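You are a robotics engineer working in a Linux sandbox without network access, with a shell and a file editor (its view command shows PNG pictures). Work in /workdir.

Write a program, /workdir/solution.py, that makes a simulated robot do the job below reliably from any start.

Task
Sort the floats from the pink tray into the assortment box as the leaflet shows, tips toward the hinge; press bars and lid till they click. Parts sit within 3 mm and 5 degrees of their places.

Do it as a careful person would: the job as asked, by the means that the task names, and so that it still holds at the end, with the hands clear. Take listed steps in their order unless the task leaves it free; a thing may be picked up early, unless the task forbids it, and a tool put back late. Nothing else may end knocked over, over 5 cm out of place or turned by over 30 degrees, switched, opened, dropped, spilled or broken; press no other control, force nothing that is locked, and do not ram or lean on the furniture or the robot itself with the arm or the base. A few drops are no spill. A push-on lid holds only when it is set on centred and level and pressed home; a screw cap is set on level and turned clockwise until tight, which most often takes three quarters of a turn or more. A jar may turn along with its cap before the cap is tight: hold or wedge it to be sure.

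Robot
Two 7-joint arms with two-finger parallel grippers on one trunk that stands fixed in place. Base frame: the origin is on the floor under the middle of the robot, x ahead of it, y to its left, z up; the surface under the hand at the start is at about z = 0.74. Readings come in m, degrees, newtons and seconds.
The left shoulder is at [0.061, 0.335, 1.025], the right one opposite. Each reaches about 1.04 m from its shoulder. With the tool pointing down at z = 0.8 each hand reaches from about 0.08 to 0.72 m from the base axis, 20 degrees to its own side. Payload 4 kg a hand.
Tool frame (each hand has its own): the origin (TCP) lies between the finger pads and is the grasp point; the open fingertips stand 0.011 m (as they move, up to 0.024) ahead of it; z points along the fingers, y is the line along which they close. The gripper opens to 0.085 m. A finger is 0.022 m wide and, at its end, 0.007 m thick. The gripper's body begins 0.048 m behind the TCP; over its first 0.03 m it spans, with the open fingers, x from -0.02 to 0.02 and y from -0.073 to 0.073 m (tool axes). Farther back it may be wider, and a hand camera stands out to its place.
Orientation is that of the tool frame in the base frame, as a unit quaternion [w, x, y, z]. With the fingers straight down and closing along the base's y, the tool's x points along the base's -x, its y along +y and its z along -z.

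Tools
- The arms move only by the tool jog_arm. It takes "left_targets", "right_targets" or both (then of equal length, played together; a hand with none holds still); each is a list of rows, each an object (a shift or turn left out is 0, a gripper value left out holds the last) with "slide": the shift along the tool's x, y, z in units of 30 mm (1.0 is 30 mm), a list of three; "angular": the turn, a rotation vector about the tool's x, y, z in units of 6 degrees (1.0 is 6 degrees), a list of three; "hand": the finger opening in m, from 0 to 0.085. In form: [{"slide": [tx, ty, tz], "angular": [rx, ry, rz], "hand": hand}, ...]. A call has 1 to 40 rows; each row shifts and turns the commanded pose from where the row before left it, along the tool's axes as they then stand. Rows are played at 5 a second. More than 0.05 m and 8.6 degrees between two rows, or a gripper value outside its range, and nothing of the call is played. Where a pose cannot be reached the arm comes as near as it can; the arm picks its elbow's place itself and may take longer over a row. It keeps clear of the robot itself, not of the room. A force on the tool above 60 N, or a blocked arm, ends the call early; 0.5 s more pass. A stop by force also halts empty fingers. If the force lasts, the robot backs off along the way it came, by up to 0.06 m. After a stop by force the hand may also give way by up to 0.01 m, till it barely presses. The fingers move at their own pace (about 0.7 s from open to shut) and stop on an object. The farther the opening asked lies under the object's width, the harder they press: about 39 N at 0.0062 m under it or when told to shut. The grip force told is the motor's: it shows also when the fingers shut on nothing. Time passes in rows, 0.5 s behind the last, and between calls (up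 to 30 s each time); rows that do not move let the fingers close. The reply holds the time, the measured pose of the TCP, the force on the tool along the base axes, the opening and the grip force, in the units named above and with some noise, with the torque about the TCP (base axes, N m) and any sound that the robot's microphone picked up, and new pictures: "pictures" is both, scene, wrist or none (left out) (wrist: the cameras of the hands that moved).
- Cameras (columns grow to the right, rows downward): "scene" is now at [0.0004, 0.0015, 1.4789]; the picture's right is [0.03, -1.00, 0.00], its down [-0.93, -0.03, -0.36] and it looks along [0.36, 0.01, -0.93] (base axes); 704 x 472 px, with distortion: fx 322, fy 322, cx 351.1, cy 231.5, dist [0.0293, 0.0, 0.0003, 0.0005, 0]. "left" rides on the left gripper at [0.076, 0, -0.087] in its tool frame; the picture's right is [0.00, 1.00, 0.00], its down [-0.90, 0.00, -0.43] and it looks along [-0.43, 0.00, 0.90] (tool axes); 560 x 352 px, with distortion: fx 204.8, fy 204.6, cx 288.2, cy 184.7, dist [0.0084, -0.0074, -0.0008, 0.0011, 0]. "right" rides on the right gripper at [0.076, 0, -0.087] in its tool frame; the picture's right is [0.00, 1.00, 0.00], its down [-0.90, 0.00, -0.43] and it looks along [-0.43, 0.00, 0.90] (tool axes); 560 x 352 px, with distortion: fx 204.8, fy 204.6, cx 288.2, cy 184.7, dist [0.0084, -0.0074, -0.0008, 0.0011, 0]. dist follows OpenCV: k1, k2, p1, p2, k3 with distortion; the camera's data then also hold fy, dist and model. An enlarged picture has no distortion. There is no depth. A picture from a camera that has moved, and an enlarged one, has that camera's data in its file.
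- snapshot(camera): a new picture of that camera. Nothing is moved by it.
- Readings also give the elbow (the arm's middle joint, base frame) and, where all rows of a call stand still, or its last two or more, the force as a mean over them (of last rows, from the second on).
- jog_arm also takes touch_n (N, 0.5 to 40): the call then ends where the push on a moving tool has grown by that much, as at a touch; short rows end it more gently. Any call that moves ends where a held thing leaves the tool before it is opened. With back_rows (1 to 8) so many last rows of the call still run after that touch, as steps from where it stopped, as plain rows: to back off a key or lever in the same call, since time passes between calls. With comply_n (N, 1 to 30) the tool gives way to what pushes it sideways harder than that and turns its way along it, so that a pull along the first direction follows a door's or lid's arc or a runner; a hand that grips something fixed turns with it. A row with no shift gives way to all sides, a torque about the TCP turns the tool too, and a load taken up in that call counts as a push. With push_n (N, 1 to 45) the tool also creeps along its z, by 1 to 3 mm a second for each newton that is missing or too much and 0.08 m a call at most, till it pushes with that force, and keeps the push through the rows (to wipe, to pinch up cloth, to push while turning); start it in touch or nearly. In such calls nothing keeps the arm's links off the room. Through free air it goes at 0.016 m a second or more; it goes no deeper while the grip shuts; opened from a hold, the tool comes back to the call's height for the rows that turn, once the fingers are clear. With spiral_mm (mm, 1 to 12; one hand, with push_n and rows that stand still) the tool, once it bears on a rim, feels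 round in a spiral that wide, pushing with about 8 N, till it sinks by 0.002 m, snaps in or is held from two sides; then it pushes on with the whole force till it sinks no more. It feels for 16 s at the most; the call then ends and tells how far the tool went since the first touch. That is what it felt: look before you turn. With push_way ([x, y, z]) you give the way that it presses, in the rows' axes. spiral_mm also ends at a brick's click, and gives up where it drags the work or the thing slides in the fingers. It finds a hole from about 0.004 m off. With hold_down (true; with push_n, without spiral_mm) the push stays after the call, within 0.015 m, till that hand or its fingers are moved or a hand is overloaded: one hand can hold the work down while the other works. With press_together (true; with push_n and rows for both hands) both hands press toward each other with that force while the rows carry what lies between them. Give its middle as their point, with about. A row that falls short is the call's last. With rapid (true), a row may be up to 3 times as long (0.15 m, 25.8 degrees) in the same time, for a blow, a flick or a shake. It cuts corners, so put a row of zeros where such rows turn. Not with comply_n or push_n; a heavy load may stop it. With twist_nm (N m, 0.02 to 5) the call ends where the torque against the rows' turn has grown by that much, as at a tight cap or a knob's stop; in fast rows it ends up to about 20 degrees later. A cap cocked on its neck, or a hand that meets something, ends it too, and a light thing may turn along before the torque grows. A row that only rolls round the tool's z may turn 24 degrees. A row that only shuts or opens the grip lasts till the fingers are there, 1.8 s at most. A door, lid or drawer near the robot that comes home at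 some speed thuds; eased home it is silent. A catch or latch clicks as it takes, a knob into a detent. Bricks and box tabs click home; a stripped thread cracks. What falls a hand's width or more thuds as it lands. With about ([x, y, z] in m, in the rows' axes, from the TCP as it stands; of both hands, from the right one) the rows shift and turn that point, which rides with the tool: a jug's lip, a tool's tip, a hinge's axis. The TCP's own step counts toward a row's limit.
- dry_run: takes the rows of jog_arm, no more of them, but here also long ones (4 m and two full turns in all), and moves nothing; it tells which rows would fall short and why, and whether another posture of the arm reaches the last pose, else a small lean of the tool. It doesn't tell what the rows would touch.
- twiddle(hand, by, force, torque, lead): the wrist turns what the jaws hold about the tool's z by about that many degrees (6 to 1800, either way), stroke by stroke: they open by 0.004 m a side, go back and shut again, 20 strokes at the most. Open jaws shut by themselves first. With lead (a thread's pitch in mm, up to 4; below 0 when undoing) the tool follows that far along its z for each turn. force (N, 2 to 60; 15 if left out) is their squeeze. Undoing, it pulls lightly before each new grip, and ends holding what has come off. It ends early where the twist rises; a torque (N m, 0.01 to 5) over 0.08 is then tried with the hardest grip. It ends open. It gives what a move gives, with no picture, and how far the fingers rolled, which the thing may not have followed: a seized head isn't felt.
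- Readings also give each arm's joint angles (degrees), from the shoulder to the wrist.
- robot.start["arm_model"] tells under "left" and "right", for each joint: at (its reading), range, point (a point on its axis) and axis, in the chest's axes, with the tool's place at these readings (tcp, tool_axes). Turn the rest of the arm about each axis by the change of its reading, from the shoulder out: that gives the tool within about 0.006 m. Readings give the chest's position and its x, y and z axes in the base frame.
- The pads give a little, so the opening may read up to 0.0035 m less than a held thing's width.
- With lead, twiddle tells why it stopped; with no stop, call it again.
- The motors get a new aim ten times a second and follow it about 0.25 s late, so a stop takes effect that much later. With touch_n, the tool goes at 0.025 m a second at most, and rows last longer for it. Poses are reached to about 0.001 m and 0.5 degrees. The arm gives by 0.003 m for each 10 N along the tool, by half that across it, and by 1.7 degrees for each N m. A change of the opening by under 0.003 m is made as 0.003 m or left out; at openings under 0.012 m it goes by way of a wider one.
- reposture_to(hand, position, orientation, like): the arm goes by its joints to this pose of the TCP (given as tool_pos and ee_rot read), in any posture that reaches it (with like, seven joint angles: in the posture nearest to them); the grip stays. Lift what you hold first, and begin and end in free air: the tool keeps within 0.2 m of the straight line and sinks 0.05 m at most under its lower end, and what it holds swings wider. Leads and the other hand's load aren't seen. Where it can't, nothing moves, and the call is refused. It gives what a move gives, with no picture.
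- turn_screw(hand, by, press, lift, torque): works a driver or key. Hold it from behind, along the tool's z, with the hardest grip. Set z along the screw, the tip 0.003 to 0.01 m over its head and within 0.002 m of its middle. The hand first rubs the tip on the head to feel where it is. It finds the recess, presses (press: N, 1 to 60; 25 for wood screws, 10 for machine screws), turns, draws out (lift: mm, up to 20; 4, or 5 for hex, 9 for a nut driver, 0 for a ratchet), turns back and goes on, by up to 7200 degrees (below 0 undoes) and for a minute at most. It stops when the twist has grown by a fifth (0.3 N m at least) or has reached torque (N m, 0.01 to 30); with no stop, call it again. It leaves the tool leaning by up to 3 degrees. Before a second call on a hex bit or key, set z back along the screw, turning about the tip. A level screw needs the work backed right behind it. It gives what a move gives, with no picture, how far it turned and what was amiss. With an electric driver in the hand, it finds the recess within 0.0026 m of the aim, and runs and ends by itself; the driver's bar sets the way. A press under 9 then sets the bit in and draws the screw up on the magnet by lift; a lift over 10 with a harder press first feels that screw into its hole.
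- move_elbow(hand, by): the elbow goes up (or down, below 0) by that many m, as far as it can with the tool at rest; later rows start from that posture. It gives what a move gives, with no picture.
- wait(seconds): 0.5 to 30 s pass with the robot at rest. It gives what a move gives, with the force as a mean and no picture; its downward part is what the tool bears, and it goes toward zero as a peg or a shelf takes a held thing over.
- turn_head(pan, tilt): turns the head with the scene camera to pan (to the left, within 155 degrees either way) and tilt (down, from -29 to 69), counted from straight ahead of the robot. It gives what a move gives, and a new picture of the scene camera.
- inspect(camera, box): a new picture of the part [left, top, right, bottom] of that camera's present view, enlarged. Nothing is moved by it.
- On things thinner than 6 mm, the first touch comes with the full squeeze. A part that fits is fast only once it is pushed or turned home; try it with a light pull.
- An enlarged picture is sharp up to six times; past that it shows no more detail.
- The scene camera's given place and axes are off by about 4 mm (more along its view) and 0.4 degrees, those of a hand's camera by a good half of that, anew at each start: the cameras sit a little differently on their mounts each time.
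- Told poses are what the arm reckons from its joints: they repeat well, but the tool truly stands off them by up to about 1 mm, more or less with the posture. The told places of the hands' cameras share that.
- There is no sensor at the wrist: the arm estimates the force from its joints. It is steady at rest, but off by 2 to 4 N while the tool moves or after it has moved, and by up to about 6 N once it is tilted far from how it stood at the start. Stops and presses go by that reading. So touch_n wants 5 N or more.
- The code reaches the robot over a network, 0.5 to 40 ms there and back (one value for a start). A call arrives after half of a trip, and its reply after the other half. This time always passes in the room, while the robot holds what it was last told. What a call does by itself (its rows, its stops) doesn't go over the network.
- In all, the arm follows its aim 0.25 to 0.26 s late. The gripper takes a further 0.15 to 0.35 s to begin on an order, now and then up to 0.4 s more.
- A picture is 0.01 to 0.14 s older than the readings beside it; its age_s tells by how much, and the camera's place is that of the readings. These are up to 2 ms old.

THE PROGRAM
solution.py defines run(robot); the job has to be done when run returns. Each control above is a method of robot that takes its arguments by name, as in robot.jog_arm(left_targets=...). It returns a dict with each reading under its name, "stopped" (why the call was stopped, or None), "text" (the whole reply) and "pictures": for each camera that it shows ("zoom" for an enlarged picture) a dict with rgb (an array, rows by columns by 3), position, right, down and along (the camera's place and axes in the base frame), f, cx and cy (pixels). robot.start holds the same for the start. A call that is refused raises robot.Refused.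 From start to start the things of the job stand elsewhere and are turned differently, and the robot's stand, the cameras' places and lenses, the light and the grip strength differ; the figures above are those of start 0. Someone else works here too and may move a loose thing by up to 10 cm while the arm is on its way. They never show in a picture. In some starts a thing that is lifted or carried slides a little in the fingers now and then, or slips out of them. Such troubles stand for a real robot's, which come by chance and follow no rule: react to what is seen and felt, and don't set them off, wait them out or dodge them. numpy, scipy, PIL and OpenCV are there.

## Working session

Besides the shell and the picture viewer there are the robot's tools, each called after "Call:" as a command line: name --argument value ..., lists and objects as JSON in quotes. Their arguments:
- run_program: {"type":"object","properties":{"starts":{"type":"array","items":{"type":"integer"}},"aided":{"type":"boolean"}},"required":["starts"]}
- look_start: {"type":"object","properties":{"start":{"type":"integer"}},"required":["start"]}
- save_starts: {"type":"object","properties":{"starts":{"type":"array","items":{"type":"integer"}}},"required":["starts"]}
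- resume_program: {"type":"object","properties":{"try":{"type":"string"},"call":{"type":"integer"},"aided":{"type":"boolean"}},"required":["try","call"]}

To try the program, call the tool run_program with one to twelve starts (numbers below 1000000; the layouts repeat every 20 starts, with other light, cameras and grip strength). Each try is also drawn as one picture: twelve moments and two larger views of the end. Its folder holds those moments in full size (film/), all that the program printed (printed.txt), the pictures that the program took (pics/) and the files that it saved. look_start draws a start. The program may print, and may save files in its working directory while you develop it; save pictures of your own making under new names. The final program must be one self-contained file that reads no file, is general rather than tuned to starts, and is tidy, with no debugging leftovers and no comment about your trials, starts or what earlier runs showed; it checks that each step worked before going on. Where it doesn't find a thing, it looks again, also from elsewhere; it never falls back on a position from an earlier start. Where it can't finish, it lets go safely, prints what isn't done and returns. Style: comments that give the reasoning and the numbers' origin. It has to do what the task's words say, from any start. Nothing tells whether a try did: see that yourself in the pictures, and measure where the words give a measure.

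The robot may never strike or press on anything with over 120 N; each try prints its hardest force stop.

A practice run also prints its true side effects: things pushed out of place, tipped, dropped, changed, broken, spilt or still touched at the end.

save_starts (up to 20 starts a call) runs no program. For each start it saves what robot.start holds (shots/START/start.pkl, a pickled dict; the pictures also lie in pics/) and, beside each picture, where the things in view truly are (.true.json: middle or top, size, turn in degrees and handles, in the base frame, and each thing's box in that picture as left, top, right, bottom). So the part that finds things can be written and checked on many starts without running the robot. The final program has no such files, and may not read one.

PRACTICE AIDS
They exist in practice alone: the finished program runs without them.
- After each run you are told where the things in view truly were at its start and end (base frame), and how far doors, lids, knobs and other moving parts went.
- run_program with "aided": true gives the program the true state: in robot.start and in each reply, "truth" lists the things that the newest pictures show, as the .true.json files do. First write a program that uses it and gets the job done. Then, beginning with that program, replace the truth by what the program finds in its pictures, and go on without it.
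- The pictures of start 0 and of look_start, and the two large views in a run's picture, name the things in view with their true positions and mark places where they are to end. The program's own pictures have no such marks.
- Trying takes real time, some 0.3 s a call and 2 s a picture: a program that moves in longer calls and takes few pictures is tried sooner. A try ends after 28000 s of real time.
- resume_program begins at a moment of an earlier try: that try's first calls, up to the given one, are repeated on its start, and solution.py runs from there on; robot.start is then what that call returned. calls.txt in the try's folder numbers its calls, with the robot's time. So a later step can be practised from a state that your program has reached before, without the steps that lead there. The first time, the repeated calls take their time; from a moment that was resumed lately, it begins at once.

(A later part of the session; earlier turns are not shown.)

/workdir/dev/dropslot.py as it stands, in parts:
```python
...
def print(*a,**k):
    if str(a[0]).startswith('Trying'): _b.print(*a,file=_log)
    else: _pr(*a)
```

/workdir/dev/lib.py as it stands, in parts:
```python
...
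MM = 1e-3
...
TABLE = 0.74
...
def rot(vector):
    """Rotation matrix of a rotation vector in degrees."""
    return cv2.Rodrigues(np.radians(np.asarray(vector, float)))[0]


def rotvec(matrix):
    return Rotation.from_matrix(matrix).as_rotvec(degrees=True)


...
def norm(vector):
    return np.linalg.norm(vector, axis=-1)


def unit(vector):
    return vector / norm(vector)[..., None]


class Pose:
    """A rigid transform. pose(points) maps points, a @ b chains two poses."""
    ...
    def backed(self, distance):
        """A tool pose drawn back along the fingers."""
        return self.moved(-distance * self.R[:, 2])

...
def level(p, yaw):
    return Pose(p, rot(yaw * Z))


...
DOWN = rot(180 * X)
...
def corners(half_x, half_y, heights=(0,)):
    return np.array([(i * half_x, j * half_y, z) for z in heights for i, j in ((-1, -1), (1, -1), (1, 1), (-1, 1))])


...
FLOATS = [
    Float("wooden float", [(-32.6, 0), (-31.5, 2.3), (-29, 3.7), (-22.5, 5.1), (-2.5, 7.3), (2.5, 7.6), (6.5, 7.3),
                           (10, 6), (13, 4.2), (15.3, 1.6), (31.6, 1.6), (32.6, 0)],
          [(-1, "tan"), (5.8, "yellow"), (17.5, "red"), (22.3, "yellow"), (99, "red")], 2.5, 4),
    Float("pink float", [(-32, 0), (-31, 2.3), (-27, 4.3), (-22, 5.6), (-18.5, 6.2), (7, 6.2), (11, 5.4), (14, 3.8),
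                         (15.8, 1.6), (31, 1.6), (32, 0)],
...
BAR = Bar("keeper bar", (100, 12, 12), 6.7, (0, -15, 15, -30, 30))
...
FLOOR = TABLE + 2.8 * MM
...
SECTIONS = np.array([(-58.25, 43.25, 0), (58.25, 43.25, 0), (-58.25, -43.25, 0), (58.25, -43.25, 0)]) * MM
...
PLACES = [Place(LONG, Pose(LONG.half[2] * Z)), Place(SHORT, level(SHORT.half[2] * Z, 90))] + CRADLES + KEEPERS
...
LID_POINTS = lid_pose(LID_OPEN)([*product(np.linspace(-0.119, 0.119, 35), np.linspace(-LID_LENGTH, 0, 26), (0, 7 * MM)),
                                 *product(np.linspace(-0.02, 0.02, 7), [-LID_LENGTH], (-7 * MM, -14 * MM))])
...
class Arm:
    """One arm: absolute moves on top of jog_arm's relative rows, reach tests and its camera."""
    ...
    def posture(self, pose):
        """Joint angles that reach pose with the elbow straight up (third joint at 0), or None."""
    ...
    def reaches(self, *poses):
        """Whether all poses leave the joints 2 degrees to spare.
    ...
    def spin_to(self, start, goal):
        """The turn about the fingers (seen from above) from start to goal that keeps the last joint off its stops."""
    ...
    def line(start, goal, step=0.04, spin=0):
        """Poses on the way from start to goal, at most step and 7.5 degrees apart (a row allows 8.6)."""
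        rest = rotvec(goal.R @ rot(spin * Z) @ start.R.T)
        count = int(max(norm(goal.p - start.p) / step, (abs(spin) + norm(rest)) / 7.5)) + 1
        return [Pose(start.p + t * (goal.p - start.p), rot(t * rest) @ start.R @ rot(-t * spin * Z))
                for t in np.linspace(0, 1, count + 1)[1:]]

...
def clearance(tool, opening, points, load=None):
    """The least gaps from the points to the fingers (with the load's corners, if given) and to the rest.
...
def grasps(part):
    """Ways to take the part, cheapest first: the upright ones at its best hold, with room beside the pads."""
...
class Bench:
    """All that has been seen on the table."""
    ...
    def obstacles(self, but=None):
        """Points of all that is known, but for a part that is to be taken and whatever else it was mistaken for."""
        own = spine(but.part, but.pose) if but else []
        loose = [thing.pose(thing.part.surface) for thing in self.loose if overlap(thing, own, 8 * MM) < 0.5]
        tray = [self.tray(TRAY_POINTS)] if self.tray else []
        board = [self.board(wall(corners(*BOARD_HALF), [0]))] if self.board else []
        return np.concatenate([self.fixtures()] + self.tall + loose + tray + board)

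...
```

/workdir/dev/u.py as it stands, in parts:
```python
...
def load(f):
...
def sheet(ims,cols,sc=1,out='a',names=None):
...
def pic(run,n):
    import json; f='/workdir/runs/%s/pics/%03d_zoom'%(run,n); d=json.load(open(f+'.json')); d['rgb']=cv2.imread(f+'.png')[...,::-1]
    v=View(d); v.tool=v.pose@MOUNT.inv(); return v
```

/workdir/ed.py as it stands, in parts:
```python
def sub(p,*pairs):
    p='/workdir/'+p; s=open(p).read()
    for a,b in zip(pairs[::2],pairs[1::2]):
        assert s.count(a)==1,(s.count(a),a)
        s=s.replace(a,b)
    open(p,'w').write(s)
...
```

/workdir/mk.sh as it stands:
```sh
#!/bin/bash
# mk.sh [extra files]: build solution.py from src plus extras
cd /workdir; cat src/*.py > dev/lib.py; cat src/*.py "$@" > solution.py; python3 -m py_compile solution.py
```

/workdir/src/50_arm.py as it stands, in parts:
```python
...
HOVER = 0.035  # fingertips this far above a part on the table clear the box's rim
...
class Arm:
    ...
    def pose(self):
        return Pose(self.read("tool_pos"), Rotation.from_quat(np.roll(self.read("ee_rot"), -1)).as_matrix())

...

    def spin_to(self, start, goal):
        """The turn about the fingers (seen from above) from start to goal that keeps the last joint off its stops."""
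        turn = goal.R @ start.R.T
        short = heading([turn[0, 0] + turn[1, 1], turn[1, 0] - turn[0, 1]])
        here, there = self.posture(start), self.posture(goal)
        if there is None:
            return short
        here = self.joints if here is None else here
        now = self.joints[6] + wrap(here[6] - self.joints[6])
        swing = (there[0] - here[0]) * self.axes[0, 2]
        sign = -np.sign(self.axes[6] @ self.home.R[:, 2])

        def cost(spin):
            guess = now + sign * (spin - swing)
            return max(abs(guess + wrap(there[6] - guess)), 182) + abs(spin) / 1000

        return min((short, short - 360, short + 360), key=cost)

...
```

```bash
cd /workdir/dev && python3 - <<'E'
from u import *
import json
ns=[549,550,562,566,571,577,591,593,595,597,602,613]
ims=[]
for n in ns:
    v=pic('045_start230',n); d=json.load(open('/workdir/runs/045_start230/pics/%03d_zoom.json'%n))
    print(n,'tool',v.tool.p/MM,'yaw %.0f'%v.tool.yaw,'z',v.tool.R[:,2],{k:d[k] for k in d if k in('t','age_s','time')})
    ims.append(cv2.resize(v.rgb,None,fx=400/max(v.size),fy=400/max(v.size),interpolation=cv2.INTER_AREA))
sheet(ims,4,1,names=ns)
E
awk '$2>850 && $2<1050' ../runs/045_start230/calls.txt | awk '{printf "%s:%s:%s ",$1,$2,$4}'
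```

```text
549 tool [478.97 -47.24 818.56] yaw -96 z [-0.01  0.01 -1.  ] {'age_s': 0.032}
550 tool [478.95 -47.24 818.55] yaw -96 z [-0.01  0.01 -1.  ] {'age_s': 0.025}
562 tool [519.51  51.89 873.06] yaw -96 z [-0. -0. -1.] {'age_s': 0.027}
566 tool [463.05 282.95 872.81] yaw -78 z [ 0.07 -0.34 -0.94] {'age_s': 0.045}
571 tool [478.97 347.14 882.17] yaw 90 z [ 0. -0. -1.] {'age_s': 0.05}
577 tool [520.4  328.43 794.06] yaw -157 z [-0.69  0.29 -0.66] {'age_s': 0.049}
591 tool [520.08  52.14 873.26] yaw -96 z [ 0.01 -0.   -1.  ] {'age_s': 0.027}
593 tool [403.18  63.67 872.53] yaw -95 z [ 0.01 -0.01 -1.  ] {'age_s': 0.047}
595 tool [403.37  63.68 872.45] yaw -95 z [ 0.01 -0.01 -1.  ] {'age_s': 0.042}
597 tool [519.03  53.37 873.33] yaw -95 z [ 0.01 -0.01 -1.  ] {'age_s': 0.023}
602 tool [ 479.59  400.73 1010.27] yaw 90 z [ 0.01 -0.   -1.  ] {'age_s': 0.03}
613 tool [370.21  55.33 881.23] yaw -4 z [ 0.01 -0.   -1.  ] {'age_s': 0.051}
487:852.3:jog_arm 488:852.3:inspect 489:855.3:jog_arm 490:856.7:jog_arm 491:857.4:jog_arm 492:859.1:jog_arm 493:860.4:move_elbow 494:862.9:jog_arm 495:871.6:jog_arm 496:872.9:jog_arm 497:873.8:jog_arm 498:874.7:jog_arm 499:874.8:inspect 500:874.8:inspect 501:875.6:jog_arm 502:878.5:jog_arm 503:879.4:jog_arm 504:880.3:jog_arm 505:882.6:jog_arm 506:884.3:jog_arm 507:886.0:jog_arm 508:886.9:jog_arm 509:887.8:jog_arm 510:888.6:jog_arm 511:890.3:jog_arm 512:890.3:inspect 513:892.8:jog_arm 514:896.0:jog_arm 515:896.9:jog_arm 516:896.9:inspect 517:900.8:move_elbow 518:906.9:jog_arm 519:907.8:jog_arm 520:908.8:jog_arm 521:908.8:inspect 522:911.0:move_elbow 523:913.2:jog_arm 524:921.7:jog_arm 525:923.6:jog_arm 526:923.7:inspect 527:926.7:jog_arm 528:927.5:jog_arm 529:928.6:jog_arm 530:930.1:jog_arm 531:930.8:jog_arm 532:932.0:jog_arm 533:932.7:jog_arm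 534:933.8:jog_arm 535:936.1:jog_arm 536:937.1:jog_arm 537:942.0:jog_arm 538:942.9:jog_arm 539:943.9:jog_arm 540:943.9:inspect 541:947.3:jog_arm 542:947.3:inspect 543:950.3:jog_arm 544:950.3:inspect 545:954.1:jog_arm 546:954.1:inspect 547:957.9:jog_arm 548:963.9:jog_arm 549:964.8:jog_arm 550:965.7:jog_arm 551:965.7:inspect 552:968.8:move_elbow 553:975.6:jog_arm 554:976.6:turn_head 555:976.6:inspect 556:976.6:inspect 557:976.7:inspect 558:992.2:jog_arm 559:993.1:jog_arm 560:994.0:jog_arm 561:994.1:inspect 562:999.1:jog_arm 563:1000.0:jog_arm 564:1001.0:jog_arm 565:1001.0:inspect 566:1001.8:jog_arm 567:1003.2:jog_arm 568:1003.2:inspect 569:1007.1:jog_arm 570:1007.1:inspect 571:1012.6:jog_arm 572:1013.5:jog_arm 573:1013.5:inspect 574:1016.2:jog_arm 575:1019.8:jog_arm 576:1020.7:jog_arm 577:1021.6:jog_arm 578:1021.6:inspect 579:1023.8:move_elbow 580:1030.6:jog_arm 581:1031.6:turn_head 582:1031.6:inspect 583:1031.7:inspect 584:1031.7:inspect 585:1046.4:jog_arm 586:1047.3:jog_arm 587:1048.3:jog_arm 588:1048.3:inspect 
```

View /workdir/pics/a.png

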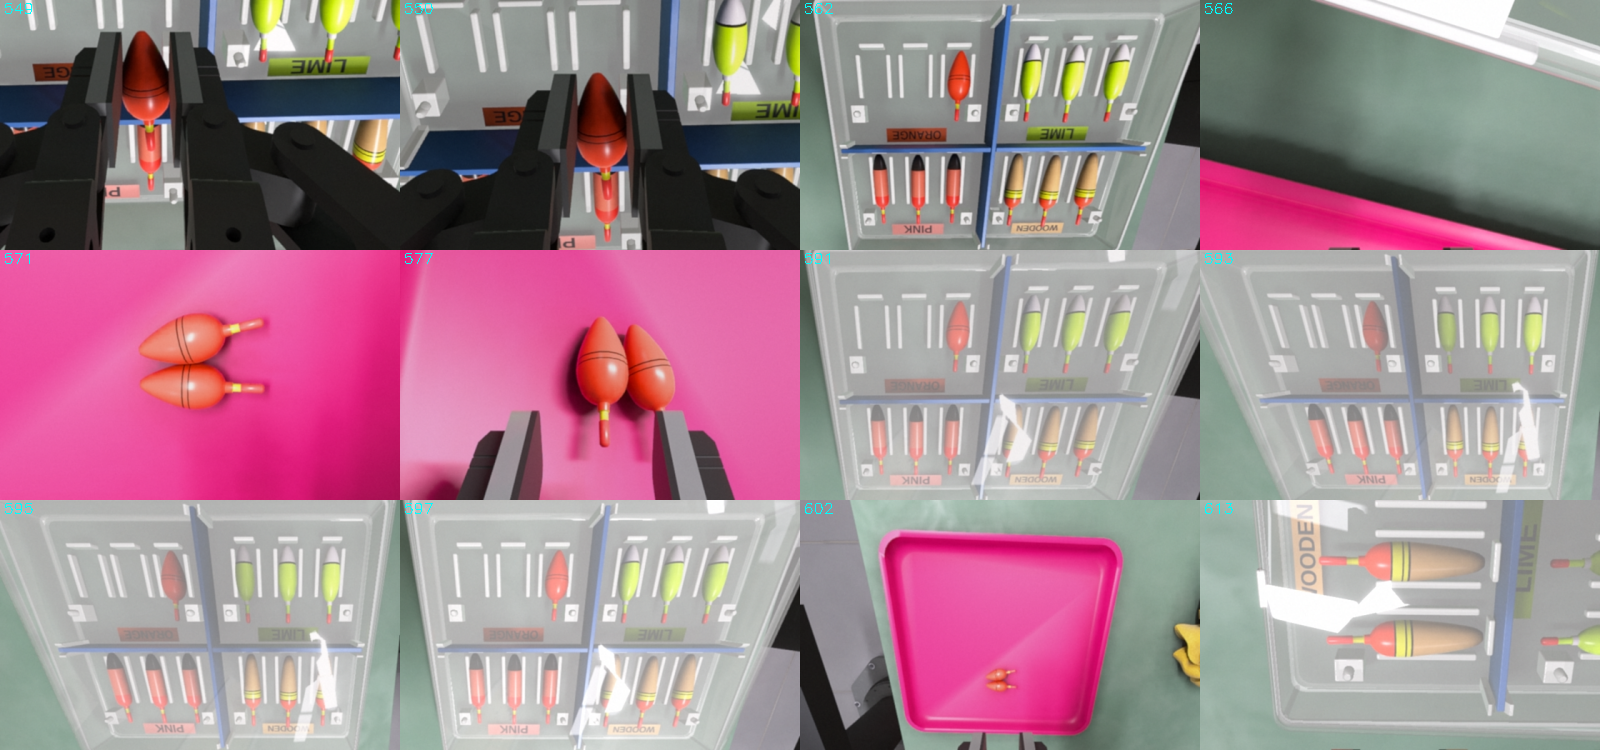

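```bash
cd /workdir && cat > solution.py <<'E'
import numpy as np, pickle
def run(robot):
    s=robot.start
    print({k:v for k,v in s.items() if k.startswith('left') or k in('t','heard','stopped')})
    robot.inspect(camera='scene',box=[100,40,460,300])
E
```

```text
(no output)
```

Call:
resume_program --try "045_start230" --call 536

```text
start 230: the program ran to its end; ended at 937 s after 1 calls; force stops 0; side effects: none; picture: runs/046_start230/film.png
truly, at the start (base frame, m): assortment box middle [0.456, 0.007, 0.757], turned -5.0 degrees; big wooden float middle [0.558, 0.181, 0.751], turned -9.0 degrees; big wooden float middle [0.562, 0.291, 0.751], turned 10.0 degrees; big wooden float middle [0.385, 0.188, 0.751], turned -171.0 degrees; big pink float middle [0.559, 0.236, 0.75], turned 168.0 degrees; big pink float middle [0.564, 0.346, 0.75], turned -9.0 degrees; big pink float middle [0.388, 0.243, 0.75], turned 5.0 degrees; big lime float middle [0.478, 0.349, 0.751], turned 175.0 degrees; big lime float middle [0.39, 0.298, 0.751], turned 176.0 degrees; big lime float middle [0.391, 0.353, 0.751], turned -18.0 degrees; big orange float middle [0.474, 0.295, 0.753], turned -5.0 degrees; big orange float middle [0.47, 0.185, 0.753], turned -15.0 degrees; big orange float middle [0.472, 0.239, 0.753], turned 12.0 degrees; long divider middle [0.472, -0.195, 0.761], turned 0.0 degrees; short divider middle [0.472, -0.235, 0.761], turned 0.0 degrees; keeper bar middle [0.463, -0.489, 0.746], turned 170.0 degrees
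truly, at the end (base frame, m): assortment box middle [0.457, 0.006, 0.757], turned -5.0 degrees; big wooden float middle [0.434, 0.047, 0.75], turned 84.0 degrees; big wooden float middle [0.371, 0.053, 0.75], turned 85.0 degrees; big wooden float middle [0.402, 0.051, 0.75], turned 84.0 degrees; big pink float middle [0.487, 0.041, 0.749], turned 85.0 degrees; big pink float middle [0.518, 0.039, 0.749], turned 84.0 degrees; big pink float middle [0.55, 0.035, 0.749], turned 85.0 degrees; big lime float middle [0.395, -0.032, 0.75], turned 85.0 degrees; big lime float middle [0.427, -0.035, 0.75], turned 86.0 degrees; big lime float middle [0.363, -0.029, 0.75], turned 86.0 degrees; big orange float middle [0.48, -0.039, 0.752], turned 82.0 degrees; big orange float middle [0.476, 0.35, 0.753], turned -2.0 degrees; big orange float middle [0.476, 0.369, 0.753], turned 15.0 degrees; long divider middle [0.458, 0.006, 0.756], turned -5.0 degrees; short divider middle [0.457, 0.006, 0.756], turned -95.0 degrees; keeper bar middle [0.463, -0.489, 0.746], turned 170.0 degrees
{'stopped': None, 't': 937.1, 'left_tool_pos': [0.5453, 0.3184, 0.8182], 'left_ee_rot': [-0.362, -0.082, 0.908, 0.195], 'left_contact_force': [0.7, 0.0, 2.9], 'left_ft_torque': [0.01, -0.4, -0.08], 'left_width': 0.0185, 'left_finger_force': 0.1, 'left_joint angles': [11.3, 76.2, 12.8, 33.1, 2.9, 117.5, 166.9], 'left_elbow': [0.4621, 0.2548, 1.124], 'left hand out of reach, approached as far as the arm can': 'row 2 (row 2: joint 6 at its end (1 is at the shoulder); short by 0.025 m and 0.0 degrees)', "left joints allow a turn about the tool's z of": [10.0, -350.0]}
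```

View /workdir/runs/046_start230/film.png

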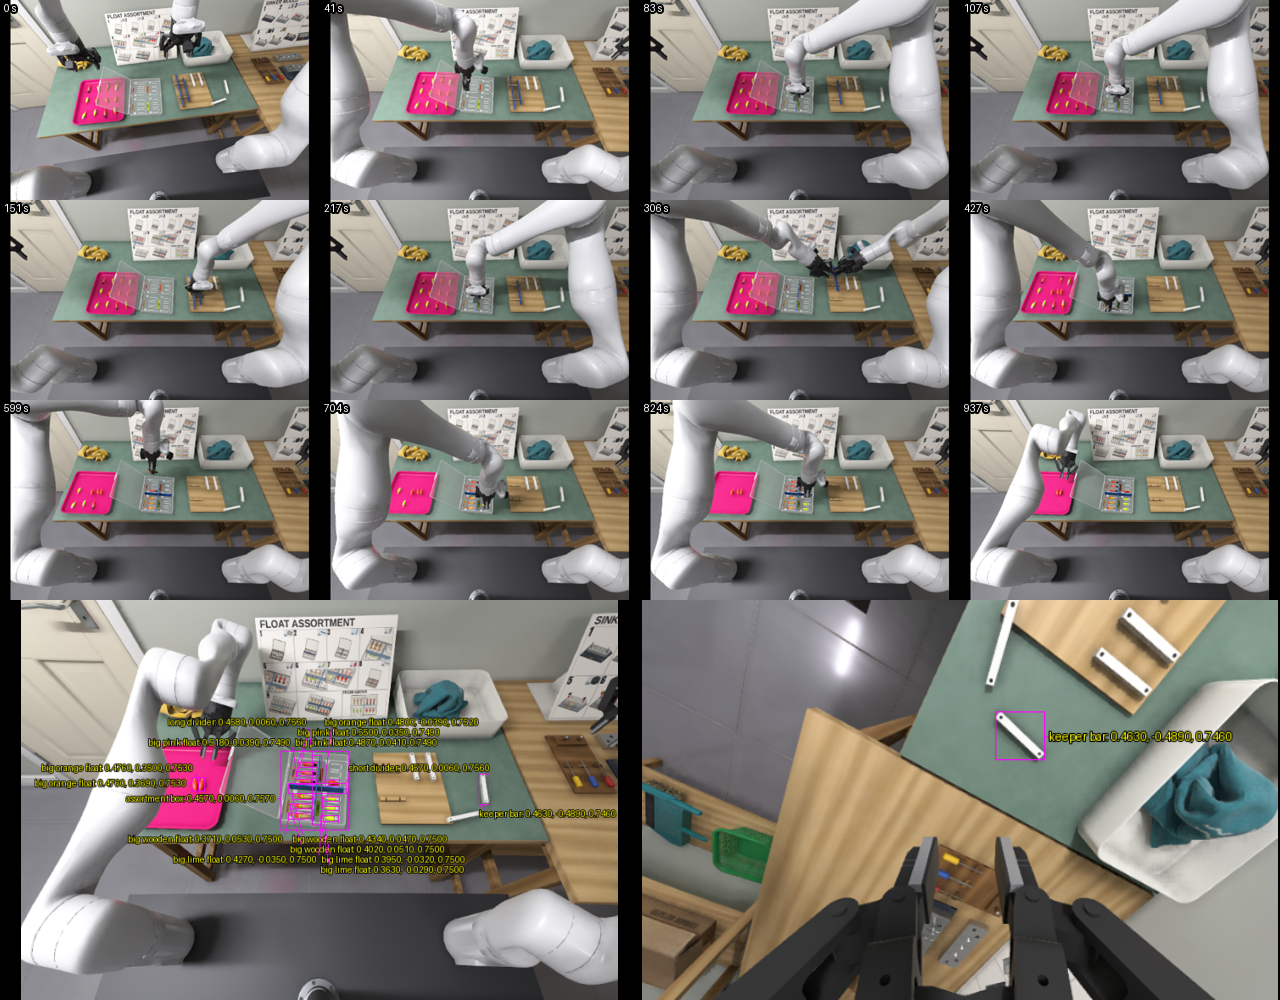

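```bash
cd /workdir && ./mk.sh && md5sum solution.py && cd dev && python3 - <<'E'
from u import *
class R: pass
r=R(); r.start=pickle.load(open('/workdir/shots/10/start.pkl','rb'))
arm=Arm(r,'left')
b=Bench(); b.box=level((0.4575,0.0065,FLOOR),-5); b.done=PLACES[:12]
q=np.array([-0.362,-0.082,0.908,0.195]); here=Pose((0.5453,0.3184,0.8182),Rotation.from_quat(np.roll(q,-1)).as_matrix())
goal=b.box@level((SECTIONS[1,0],0.05,0.13),-90)@Pose(R=DOWN)
aim=Pose((0.5204,0.3284,0.794),here.R)
width=0.0185; load=corners(0.011,width/2,[0.024]); raw=b.obstacles(); points=np.r_[raw,raw[raw[:,2]>TABLE+.09]+.02*Z]
end=None
for height in np.linspace(TABLE+0.074,TABLE+.25,10):
    start,above=(p.backed(max(0,(p.p[2]-height)/p.R[2,2])) for p in (aim,goal))
    end=above if end is None or arm.reaches(above) else end
    arm.reply=dict(r.start); arm.reply['left_joint angles']=[11.3,76.2,12.8,33.1,2.9,117.5,166.9]
    spin=arm.spin_to(start,end); near=points[points[:,2]>height-.08]
    c=[min(clearance(p,width,near,load)) for p in arm.line(start,end,.015,spin)]
    c2=[min(clearance(p,width,raw,load)) for p in arm.line(here,end,.015,spin)]
    print('%.3f'%height,start.p/MM,'reach',arm.reaches(start),'spin %.0f'%spin,'planned %.0f'%(min(c)/MM),'from where it got %.0f'%(min(c2)/MM),'rows',len(arm.line(here,end,spin=spin))+1+len(arm.line(end,goal,.025)))
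print(arm.limits, arm.posture(aim), arm.posture(here))
E
```

```text
7ac90e3a32a41b41dfcbbb5e0dcdf5f9  solution.py
0.814 [541.22 319.5  814.  ] reach False spin 75 planned -34 from where it got -20 rows 19
0.834 [561.58 310.79 833.56] reach False spin 75 planned -21 from where it got -20 rows 19
0.853 [581.94 302.09 853.11] reach False spin 75 planned -19 from where it got -20 rows 19
0.873 [602.3  293.38 872.67] reach False spin 75 planned -19 from where it got -20 rows 19
0.892 [622.67 284.67 892.22] reach False spin 75 planned -11 from where it got -20 rows 19
0.912 [643.03 275.97 911.78] reach False spin 75 planned -10 from where it got -20 rows 20
0.931 [663.39 267.26 931.33] reach False spin 75 planned 0 from where it got -20 rows 21
0.951 [683.75 258.56 950.89] reach False spin 75 planned 18 from where it got -20 rows 22
0.970 [704.11 249.85 970.44] reach False spin 75 planned 38 from where it got -19 rows 22
0.990 [724.47 241.15 990.  ] reach False spin 75 planned 56 from where it got -20 rows 23
[[-175.  175.]
 [-126.  126.]
 [-175.  175.]
 [   2.  145.]
 [-175.  175.]
 [-117.  117.]
 [-175.  175.]] [  7.71  73.1    0.    45.01  12.18 109.   160.91] [  8.25  76.22   0.    32.65  12.62 118.12 162.54]
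```

```bash
cd /workdir && grep -H "Trying" runs/03[56]_*/printed.txt | sed 's/runs.//; s/.printed.txt:Trying again//' ; ls dev; diff <(sed -n '/def insert/,/def press/p' old/solution_validated_035_036.py) <(sed -n '/def insert/,/def press/p' solution.py); diff <(sed -n '/def take/,/def let_go/p' old/solution_validated_035_036.py) <(sed -n '/def take/,/def let_go/p' solution.py)
```

```text
035_start200: the keeper bar is no longer where it was.
035_start201: the keeper bar is no longer where it was.
035_start203: the long divider does not go down into its place.
035_start207: the keeper bar is no longer where it was.
035_start207: the fingers have not caught the keeper bar.
035_start208: the short divider does not go down into its place.
036_start210: the short divider has slipped from the fingers.
036_start211: the short divider has slipped from the fingers.
036_start211: the short divider does not go down into its place.
036_start211: the keeper bar has slipped from the fingers.
036_start214: the short divider does not go down into its place.
036_start216: the long divider has slipped from the fingers.
036_start216: the long divider does not go down into its place.
036_start216: the long divider has slipped from the fingers.
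036_start217: the fingers have not caught the orange float.
036_start218: the keeper bar is no longer where it was.
036_start219: the short divider has slipped from the fingers.
036_start219: the short divider does not go down into its place.
036_start219: the short divider does not go down into its place.
036_start219: the short divider does not go down into its place.
036_start219: the short divider does not go down into its place.
036_start219: the short divider has slipped from the fingers.
036_start219: the fingers have not caught the short divider.
036_start219: the fingers have not caught the short divider.
036_start219: the keeper bar is no longer where it was.
b1.py
b2.py
b3.py
b4.py
b5.py
b6.py
b7.py
b8.py
b9.py
ba.py
base.py
c1.py
c2.py
c3.py
c4.py
c5.py
c6.py
c7.py
c8.py
c9.py
ca.py
collect.py
divonly.py
divset.pkl
drop.py
dropdiv.py
dropfull.py
dropgap.py
dropslot.py
dv.pkl
dv.py
dv2.py
e1.py
e2.py
e3.py
e4.py
ecommon.py
evd.py
evp.py
fb.py
fb2.py
fb3.py
good.pkl
he.pkl
hook.py
lib.py
lib_old.py
libold.py
loads.pkl
low.py
mkset.py
mo.py
nofloat.py
orange.py
orange2.py
seen.pkl
sh.py
sl.py
st.py
st2.py
stitch.py
t.py
t1.py
t2.py
t219.py
t3.py
t4.py
t5.py
t6.py
t7.py
t8.py
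t9.py
tilt.py
tnotch.py
u.py
vis.py
3a4,8
>         for _ in range(8 * part.flat):
>             if self.width > 2 * part.half[1] + 2 * MM:  # the fingertips have met the ribs that it lies on
>                 self.grip(self.width + 4 * MM)
>                 self.follow([self.aim.backed(MM)])
>                 self.grip(part.squeeze)
9,10c14,17
<         self.held = self.taken = self.pose.inv() @ pose
<         self.held.p[1] = 0
---
>         self.held = self.taken = held = self.pose.inv() @ pose
>         held.p[1] = 0
>         if part not in FLOATS:  # its flat sides come to lie against the pads
>             held.R = rot(np.degrees(np.arcsin(np.cross(held.R[:, 1], np.sign(held.R[1, 1]) * Y)))) @ held.R
```

```bash
cd /workdir && for s in 230 233 235 238; do echo $s $(ls runs/045_start$s/pics | grep zoom.png | sort -n | head -24 | cut -c1-3); done
```

```text
230 002 006 008 009 010 012 021 028 032 033 034 037 039 048 049 134 139 142 145 153 154 174 176 185
233 005 009 011 012 013 016 022 028 030 040 041 076 079 090 091 173 177 182 184 193 194 242 251 253
235 003 008 010 011 012 015 019 024 027 036 037 110 116 119 122 131 132 149 151 161 162 186 199 202
238 005 009 011 012 013 015 023 030 033 043 044 130 133 136 138 146 147 165 169 180 181 199 206 208
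```

```bash
cd /workdir/dev && python3 - <<'E'
from u import *
ims=[];names=[]
for s,ns in ((230,(48,49,153,154)),(235,(36,37,131,132)),(238,(43,44,146,147)),(233,(90,91,193,194))):
  for n in ns:
    v=pic('045_start%d'%s,n)
    print(s,n,'tool',v.tool.p/MM,'yaw %.2f'%v.tool.yaw,'z',v.tool.R[:,2]*57.3)
    ims.append(cv2.resize(v.rgb,None,fx=400/max(v.size),fy=400/max(v.size),interpolation=cv2.INTER_AREA)); names.append((s,n))
sheet(ims,4,1,names=names)
E
```

```text
230 48 tool [426.6   11.66 827.09] yaw 174.82 z [  0.24   0.13 -57.3 ]
230 49 tool [426.59  11.55 827.09] yaw 174.81 z [  0.23   0.13 -57.3 ]
230 153 tool [427.29  11.09 828.04] yaw 174.64 z [  0.11   0.11 -57.3 ]
230 154 tool [427.31  11.11 828.25] yaw 174.63 z [  0.13   0.13 -57.3 ]
235 36 tool [507.84  -1.58 827.61] yaw 162.57 z [ -0.08   0.21 -57.3 ]
235 37 tool [507.85  -1.58 827.62] yaw 162.57 z [ -0.08   0.2  -57.3 ]
235 131 tool [509.23  -1.04 827.21] yaw 162.17 z [ -0.05   0.3  -57.3 ]
235 132 tool [509.24  -1.04 827.22] yaw 162.17 z [ -0.05   0.3  -57.3 ]
238 43 tool [361.85 -36.36 827.39] yaw -89.20 z [  0.14  -0.   -57.3 ]
238 44 tool [361.87 -36.44 827.51] yaw -89.20 z [  0.16   0.01 -57.3 ]
238 146 tool [361.64 -37.29 827.83] yaw -89.25 z [  0.02   0.17 -57.3 ]
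238 147 tool [361.66 -37.36 827.86] yaw -89.25 z [  0.03   0.19 -57.3 ]
233 90 tool [486.17  66.96 824.72] yaw -91.63 z [ -0.32   0.02 -57.3 ]
233 91 tool [486.17  66.96 824.83] yaw -91.63 z [ -0.32   0.03 -57.3 ]
233 193 tool [483.11  67.18 827.04] yaw -91.51 z [ -0.26  -0.42 -57.3 ]
233 194 tool [483.1   67.18 827.03] yaw -91.50 z [ -0.26  -0.42 -57.3 ]
```

View /workdir/pics/a.png

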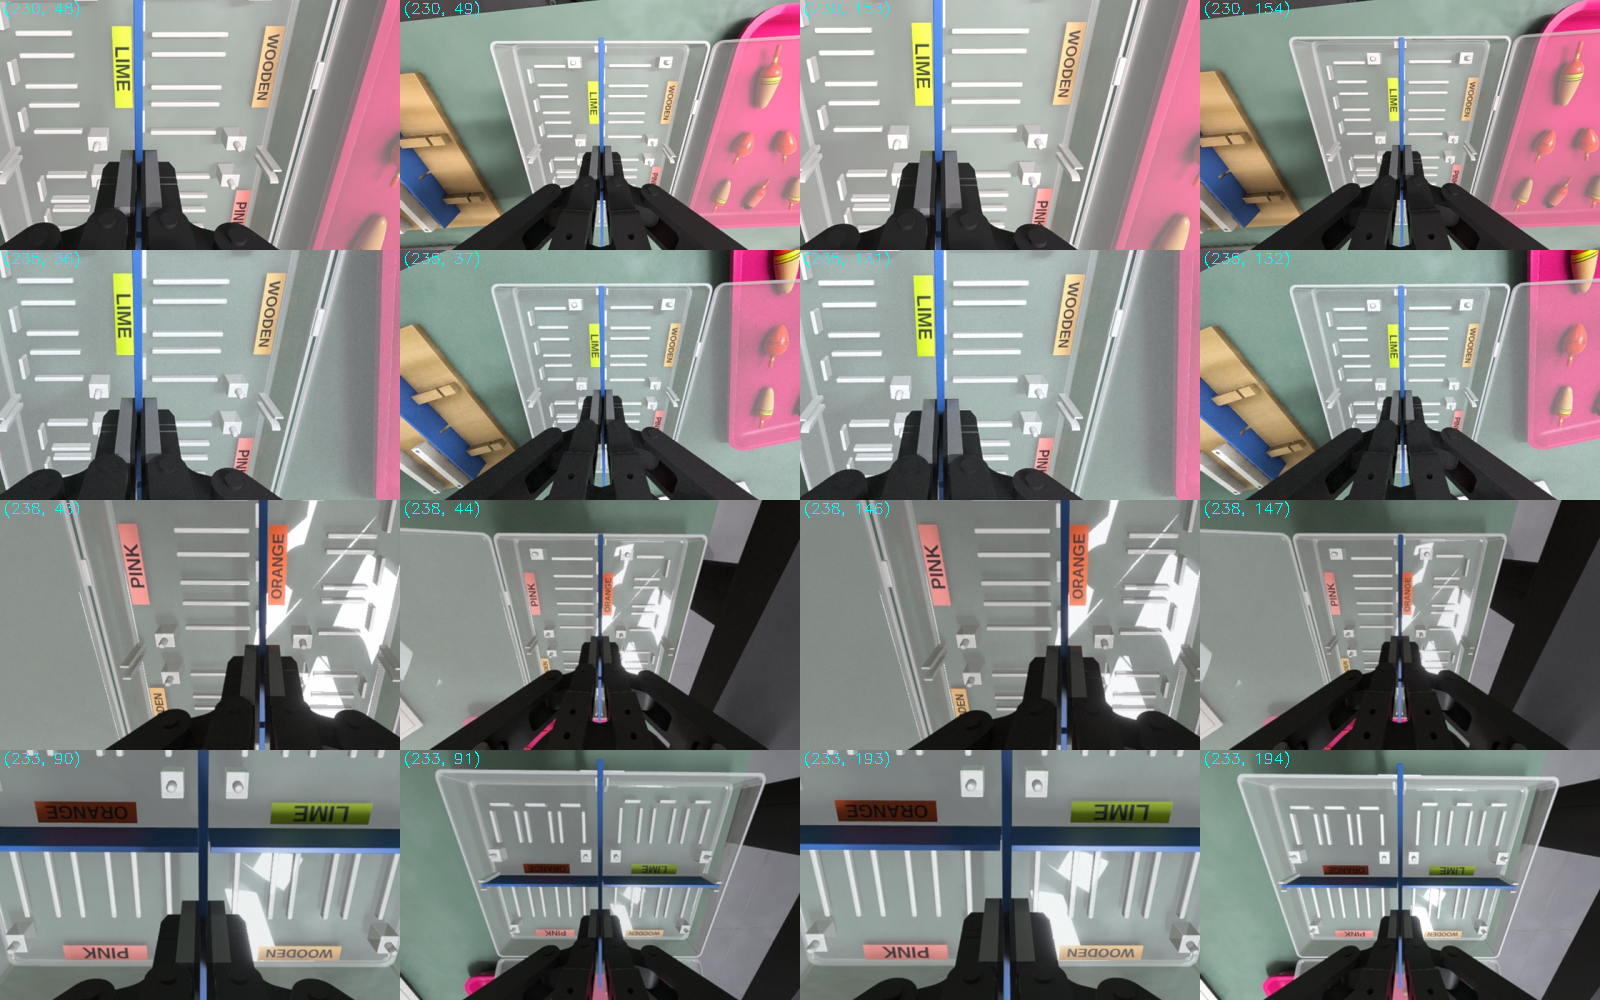

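```bash
cd /workdir && for s in 230 235 238; do echo $s; sed -n '34,75p' runs/045_start$s/calls.txt | awk '{printf "%s:%s%s ",$1,$2,($4=="jog_arm"?"":":"$4)}'; echo; done; cat > solution.py <<'E'
import numpy as np, pickle
def run(robot):
    s=robot.start
    print({k:v for k,v in s.items() if k in('right_tool_pos','right_ee_rot','right_contact_force','right_ft_torque','t','heard')}, str(s['stopped'])[:40])
    robot.inspect(camera='right',box=[228,0,348,120])
    robot.inspect(camera='right',box=[168,0,408,352])
E
```

```text
230
34:59.0 35:60.4 36:61.1 37:62.6 38:63.5 39:69.5 40:69.5:inspect 41:69.5:inspect 42:70.3 43:71.4 44:72.3 45:73.3 46:76.9 47:78.1 48:79.0 49:79.9 50:81.7 51:82.8 52:83.7 53:85.4 54:86.5 55:87.5 56:88.4 57:90.0 58:91.1 59:92.0 60:92.9 61:95.6 62:96.7 63:98.4 64:99.5 65:101.2 66:102.3 67:103.9 68:105.0 69:105.9 70:106.8 71:108.4 72:109.5 73:111.2 74:112.4 75:113.3 
235
34:56.4 35:57.3 36:60.5 37:61.6 38:62.5 39:63.4 40:65.4 41:66.5 42:68.0 43:69.2 44:70.0 45:71.0 46:72.5 47:73.6 48:74.5 49:75.4 50:77.0 51:78.1 52:79.0 53:79.9 54:81.4 55:82.5 56:83.4 57:84.3 58:85.9 59:87.0 60:87.9 61:88.8 62:90.3 63:91.5 64:92.3 65:93.9 66:95.0 67:95.9 68:96.8 69:98.3 70:99.4 71:100.9 72:102.0 73:102.9 74:103.8 75:105.5 
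238
34:67.8 35:67.8:inspect 36:67.9:inspect 37:68.7 38:69.8 39:70.7 40:73.3 41:74.4 42:75.4 43:76.3 44:77.8 45:78.9 46:80.5 47:81.6 48:82.5 49:83.4 50:84.8 51:86.0 52:86.9 53:87.8 54:89.4 55:90.5 56:91.4 57:93.1 58:94.2 59:95.8 60:96.9 61:97.8 62:99.2 63:100.4 64:101.8 65:102.9 66:104.5 67:105.6 68:107.0 69:108.1 70:109.0 71:110.5 72:111.6 73:113.1 74:114.2 75:115.1 
```

```bash
cd /workdir && cat solution.py
```

```text
import numpy as np, pickle
def run(robot):
    s=robot.start
    print({k:v for k,v in s.items() if k in('right_tool_pos','right_ee_rot','right_contact_force','right_ft_torque','t','heard')}, str(s['stopped'])[:40])
    robot.inspect(camera='right',box=[228,0,348,120])
    robot.inspect(camera='right',box=[168,0,408,352])
```

Call:
resume_program --try "045_start238" --call 40

```text
start 238: the program ran to its end; ended at 73 s after 2 calls; force stops 0; side effects: set long is still touched; picture: runs/047_start238/film.png
truly, at the start (base frame, m): assortment box middle [0.361, -0.006, 0.757], turned -89.0 degrees; big wooden float middle [0.523, 0.182, 0.751], turned -7.0 degrees; big wooden float middle [0.523, 0.293, 0.751], turned 13.0 degrees; big wooden float middle [0.351, 0.182, 0.751], turned -169.0 degrees; big pink float middle [0.523, 0.238, 0.75], turned 170.0 degrees; big pink float middle [0.523, 0.347, 0.75], turned -7.0 degrees; big pink float middle [0.351, 0.238, 0.75], turned 7.0 degrees; big lime float middle [0.438, 0.347, 0.751], turned 177.0 degrees; big lime float middle [0.352, 0.292, 0.751], turned 178.0 degrees; big lime float middle [0.35, 0.348, 0.751], turned -16.0 degrees; big orange float middle [0.435, 0.293, 0.753], turned -3.0 degrees; big orange float middle [0.435, 0.183, 0.753], turned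 -13.0 degrees; big orange float middle [0.453, 0.238, 0.753], turned 108.0 degrees; long divider middle [0.42, -0.191, 0.761], turned 1.0 degrees; short divider middle [0.42, -0.231, 0.761], turned 1.0 degrees; keeper bar middle [0.524, -0.432, 0.746], turned -154.0 degrees
truly, at the end (base frame, m): assortment box middle [0.361, -0.007, 0.757], turned -89.0 degrees; big wooden float middle [0.523, 0.182, 0.751], turned -7.0 degrees; big wooden float middle [0.523, 0.293, 0.751], turned 13.0 degrees; big wooden float middle [0.351, 0.182, 0.751], turned -169.0 degrees; big pink float middle [0.523, 0.238, 0.75], turned 170.0 degrees; big pink float middle [0.523, 0.347, 0.75], turned -7.0 degrees; big pink float middle [0.351, 0.238, 0.75], turned 7.0 degrees; big lime float middle [0.438, 0.347, 0.751], turned 177.0 degrees; big lime float middle [0.352, 0.292, 0.751], turned 178.0 degrees; big lime float middle [0.35, 0.348, 0.751], turned -16.0 degrees; big orange float middle [0.435, 0.293, 0.753], turned -3.0 degrees; big orange float middle [0.435, 0.183, 0.753], turned -13.0 degrees; big orange float middle [0.453, 0.238, 0.753], turned 108.0 degrees; long divider middle [0.362, -0.007, 0.777], turned 91.0 degrees; keeper bar middle [0.358, -0.397, 0.746], turned -9.0 degrees; assortment box lid middle [0.518, -0.005, 0.834], turned to 135.0 degrees (shut 0.0, open 135.0)
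truly, parts that move: assortment box lid turns from 0 (shut) to 135 (open) degrees: 135 at the start, 135 to 135 on the way, 135 at the end
{'t': 73.3, 'right_tool_pos': [0.3619, -0.036, 0.807], 'right_ee_rot': [-0.002, 0.713, -0.702, 0.001], 'right_contact_force': [1.4, 1.1, 0.3], 'right_ft_torque': [-0.17, 0.23, -0.18]} stopped in row 10 (right hand): the forc
```

Call:
resume_program --try "045_start235" --call 36

```text
start 235: the program ran to its end; ended at 61 s after 2 calls; force stops 0; side effects: set long is still touched; picture: runs/048_start235/film.png
truly, at the start (base frame, m): assortment box middle [0.536, -0.012, 0.757], turned -17.0 degrees; big wooden float middle [0.623, 0.183, 0.751], turned -7.0 degrees; big wooden float middle [0.623, 0.293, 0.751], turned 13.0 degrees; big wooden float middle [0.45, 0.183, 0.751], turned -169.0 degrees; big pink float middle [0.623, 0.238, 0.75], turned 170.0 degrees; big pink float middle [0.623, 0.348, 0.75], turned -7.0 degrees; big pink float middle [0.451, 0.238, 0.75], turned 7.0 degrees; big lime float middle [0.538, 0.348, 0.751], turned 177.0 degrees; big lime float middle [0.452, 0.293, 0.751], turned 178.0 degrees; big lime float middle [0.45, 0.348, 0.751], turned -16.0 degrees; big orange float middle [0.503, 0.286, 0.753], turned 85.0 degrees; big orange float middle [0.535, 0.183, 0.753], turned -13.0 degrees; big orange float middle [0.535, 0.237, 0.753], turned 14.0 degrees; long divider middle [0.522, -0.195, 0.761], turned 0.0 degrees; short divider middle [0.522, -0.235, 0.761], turned 0.0 degrees; keeper bar middle [0.529, -0.392, 0.75], turned -161.0 degrees
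truly, at the end (base frame, m): assortment box middle [0.536, -0.012, 0.757], turned -17.0 degrees; big wooden float middle [0.623, 0.183, 0.751], turned -7.0 degrees; big wooden float middle [0.623, 0.293, 0.751], turned 13.0 degrees; big wooden float middle [0.45, 0.183, 0.751], turned -169.0 degrees; big pink float middle [0.623, 0.238, 0.75], turned 170.0 degrees; big pink float middle [0.623, 0.348, 0.75], turned -7.0 degrees; big pink float middle [0.451, 0.238, 0.75], turned 7.0 degrees; big lime float middle [0.538, 0.348, 0.751], turned 177.0 degrees; big lime float middle [0.452, 0.293, 0.751], turned 178.0 degrees; big lime float middle [0.45, 0.348, 0.751], turned -16.0 degrees; big orange float middle [0.503, 0.286, 0.753], turned 85.0 degrees; big orange float middle [0.535, 0.183, 0.753], turned -13.0 degrees; big orange float middle [0.535, 0.237, 0.753], turned 14.0 degrees; long divider middle [0.535, -0.011, 0.776], turned -17.0 degrees; short divider middle [0.522, -0.235, 0.761], turned 0.0 degrees; keeper bar middle [0.529, -0.392, 0.75], turned -161.0 degrees
{'t': 60.5, 'right_tool_pos': [0.5069, -0.0026, 0.8043], 'right_ee_rot': [-0.004, 0.151, 0.989, 0.002], 'right_contact_force': [0.4, -2.5, 0.0], 'right_ft_torque': [0.37, 0.12, 0.14]} stopped in row 13 (right hand): the forc
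```

```bash
cd /workdir && ./mk.sh && ls runs/047_start238/pics runs/048_start235/pics | grep png | tr '\n' ' ' && cd dev && python3 - <<'E'
from u import *
ims=[]
for r in ('047_start238','048_start235'):
    for f in sorted(glob.glob('/workdir/runs/%s/pics/*_zoom.png'%r))[-2:]:
        ims.append(cv2.imread(f)[...,::-1])
sheet(ims,4,1.1)
E
```

```text
052_zoom.png 053_zoom.png 045_zoom.png 046_zoom.png 
```

View /workdir/pics/a.png

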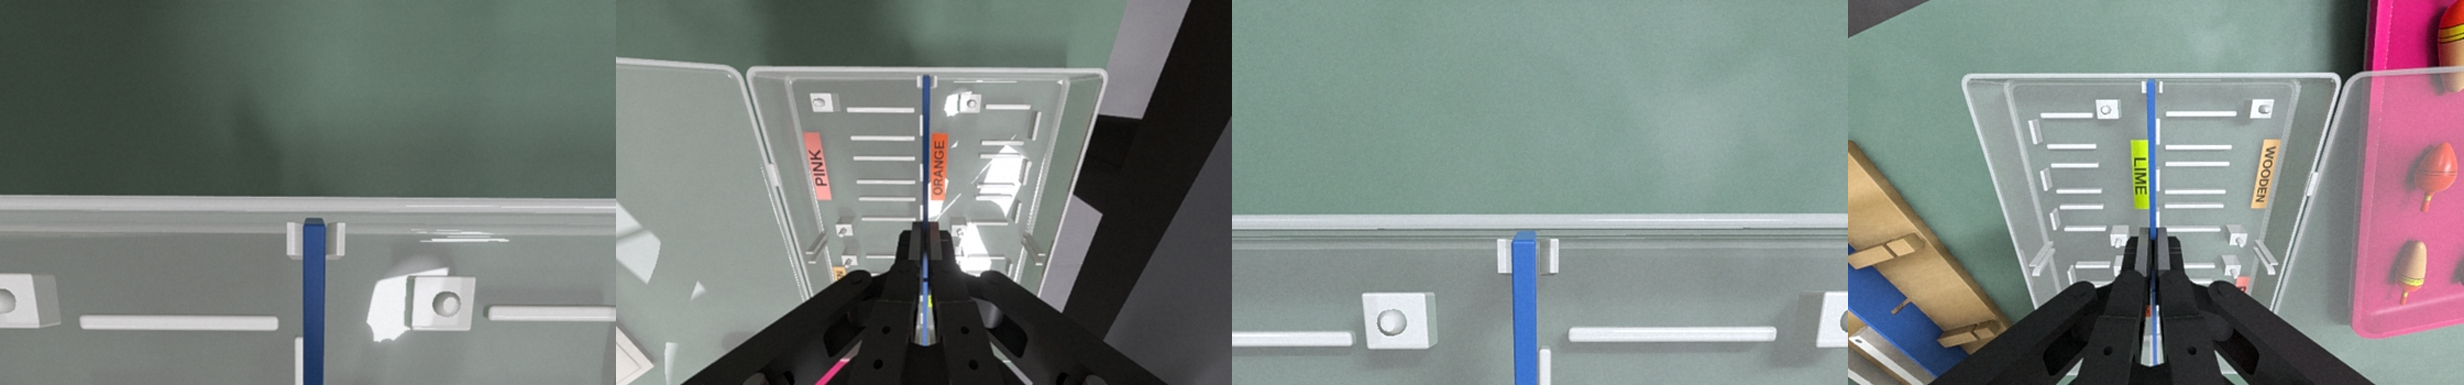

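```bash
cd /workdir && cat ed.py && python3 - <<'E'
from ed import *
sub('src/50_arm.py','''    def spin_to(self, start, goal):''','''    def raised(self, pose, height):
        """pose drawn back along the fingers to that height; a leaning hand is righted as far as its reach demands."""
        lean = unit(np.cross(Z, pose.R[:, 2]) + 1e-9) * np.degrees(np.arccos(min(1, -pose.R[2, 2])))
        for share in np.linspace(0, 1, 1 + int(norm(lean) / 5)):
            top = Pose(pose.p, rot(share * lean) @ pose.R)
            top = top.backed(max(0, (top.p[2] - height) / top.R[2, 2]))
            if self.reaches(top):
                break
        return top

    def spin_to(self, start, goal):''')
E
./mk.sh; cat > dev/ways.py <<'E'
from u import *
import json
class R: pass
rng=np.random.default_rng(0); S=Counter()
for lay in range(20):
    r=R(); r.start=pickle.load(open('/workdir/shots/%d/start.pkl'%lay,'rb'))
    T=[t for c in ('scene','left','right') for t in json.load(open(f'/workdir/shots/{lay}/pics/000_{c}.true.json'))['things'] if t['name']=='assortment box']
    if not T: continue
    b=Bench(); b.box=level((*T[0]['centre'][:2],FLOOR),T[0]['yaw']); pts=b.obstacles(); lid=b.box(LID_POINTS)
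    arms={s:Arm(r,s) for s in('left','right')}
    for k in range(150):
        part=[FLOATS[3],BAR][k%2]; p=b.box.p+rng.uniform(-1,1,3)*(.25,.4,0); p[2]=TABLE+.01
        arm=arms['left' if p[1]>b.box.p[1]+(-.13 if part in FLOATS else .13) else 'right']
        g=grasps(part); g=g[rng.integers(len(g))]; tool=level(p,rng.uniform(0,360))@g.tool
        f,bd=clearance(tool,g.opening,pts)
        if f<-3*MM or bd<4*MM or not arm.reaches(tool,tool.backed(HOVER)): continue
        S['n']+=1; hover=tool.backed(HOVER); top=arm.raised(hover,TABLE+.25)
        righted=norm(rotvec(top.R@hover.R.T))>1
        S['righted']+=righted; S['top unreachable']+=not arm.reaches(top)
        leg=arm.line(hover,top,.015); c=min(min(clearance(q,g.opening,lid)) for q in leg)
        S['leg hits lid, righted %d'%righted]+=c<0
        def over(q):
            j=arm.posture(q); return 99 if j is None else max((j[:6]-arm.limits[:6,1]).max(),(arm.limits[:6,0]-j[:6]).max())
        o=max(map(over,leg[::2])); S['leg unreachable, righted %d'%righted]+=o>0
        if o>0 and S['shown']<12: S['shown']+=1; print(lay,arm.side,hover.p,hover.R[:,2],top.p,top.R[:,2],'%.1f'%o,arm.reaches(top))
print(dict(S))
E
cd dev && python3 ways.py
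```

```text
def sub(p,*pairs):
    p='/workdir/'+p; s=open(p).read()
    for a,b in zip(pairs[::2],pairs[1::2]):
        assert s.count(a)==1,(s.count(a),a)
        s=s.replace(a,b)
    open(p,'w').write(s)
def cut(p,a,b,new):
    p='/workdir/'+p; s=open(p).read(); assert s.count(a)==1,(s.count(a),a); i=s.index(a); j=s.index(b,i+1) if b else len(s)
    open(p,'w').write(s[:i]+new+s[j:])
2 right [0.72 0.02 0.81] [ 0.1   0.02 -0.99] [0.72 0.02 0.99] [-0.  0. -1.] 99.0 False
7 left [0.51 0.21 0.79] [ 0.58 -0.54 -0.61] [0.32 0.39 0.99] [ 0.58 -0.54 -0.61] 3.3 True
7 left [0.74 0.21 0.81] [-0.01 -0.21 -0.98] [0.74 0.21 0.99] [-0.  0. -1.] 99.0 False
8 right [ 0.54 -0.43  0.79] [ 0.7   0.12 -0.7 ] [ 0.35 -0.46  0.99] [ 0.7   0.12 -0.7 ] 0.3 True
8 left [0.53 0.29 0.8 ] [ 0.67 -0.04 -0.74] [0.38 0.3  0.99] [ 0.6  -0.03 -0.8 ] 2.8 True
10 left [0.53 0.32 0.8 ] [ 0.62 -0.18 -0.77] [0.38 0.37 0.99] [ 0.62 -0.18 -0.77] 1.2 True
10 left [ 0.62 -0.13  0.8 ] [ 0.28  0.3  -0.91] [ 0.62 -0.13  0.99] [-0.  0. -1.] 99.0 False
13 right [0.32 0.1  0.79] [ 0.12  0.7  -0.7 ] [ 0.28 -0.1   0.99] [ 0.12  0.7  -0.7 ] 0.1 True
15 left [0.77 0.31 0.81] [-0.  0. -1.] [0.77 0.31 0.99] [-0.  0. -1.] 99.0 False
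16 left [0.39 0.07 0.8 ] [ 0.3  -0.49 -0.81] [0.31 0.19 0.99] [ 0.3  -0.49 -0.81] 1.8 True
16 left [0.56 0.32 0.79] [ 0.75 -0.35 -0.55] [0.28 0.45 0.99] [ 0.75 -0.35 -0.55] 7.0 True
19 right [ 0.74 -0.24  0.8 ] [-0.13  0.43 -0.89] [ 0.74 -0.24  0.99] [-0. -0. -1.] 0.0 False
{'n': 1644, 'righted': np.int64(321), 'top unreachable': 5, 'leg hits lid, righted 0': np.int64(0), 'leg unreachable, righted 0': np.int64(7), 'leg hits lid, righted 1': np.int64(0), 'leg unreachable, righted 1': np.int64(5), 'shown': 12}
```

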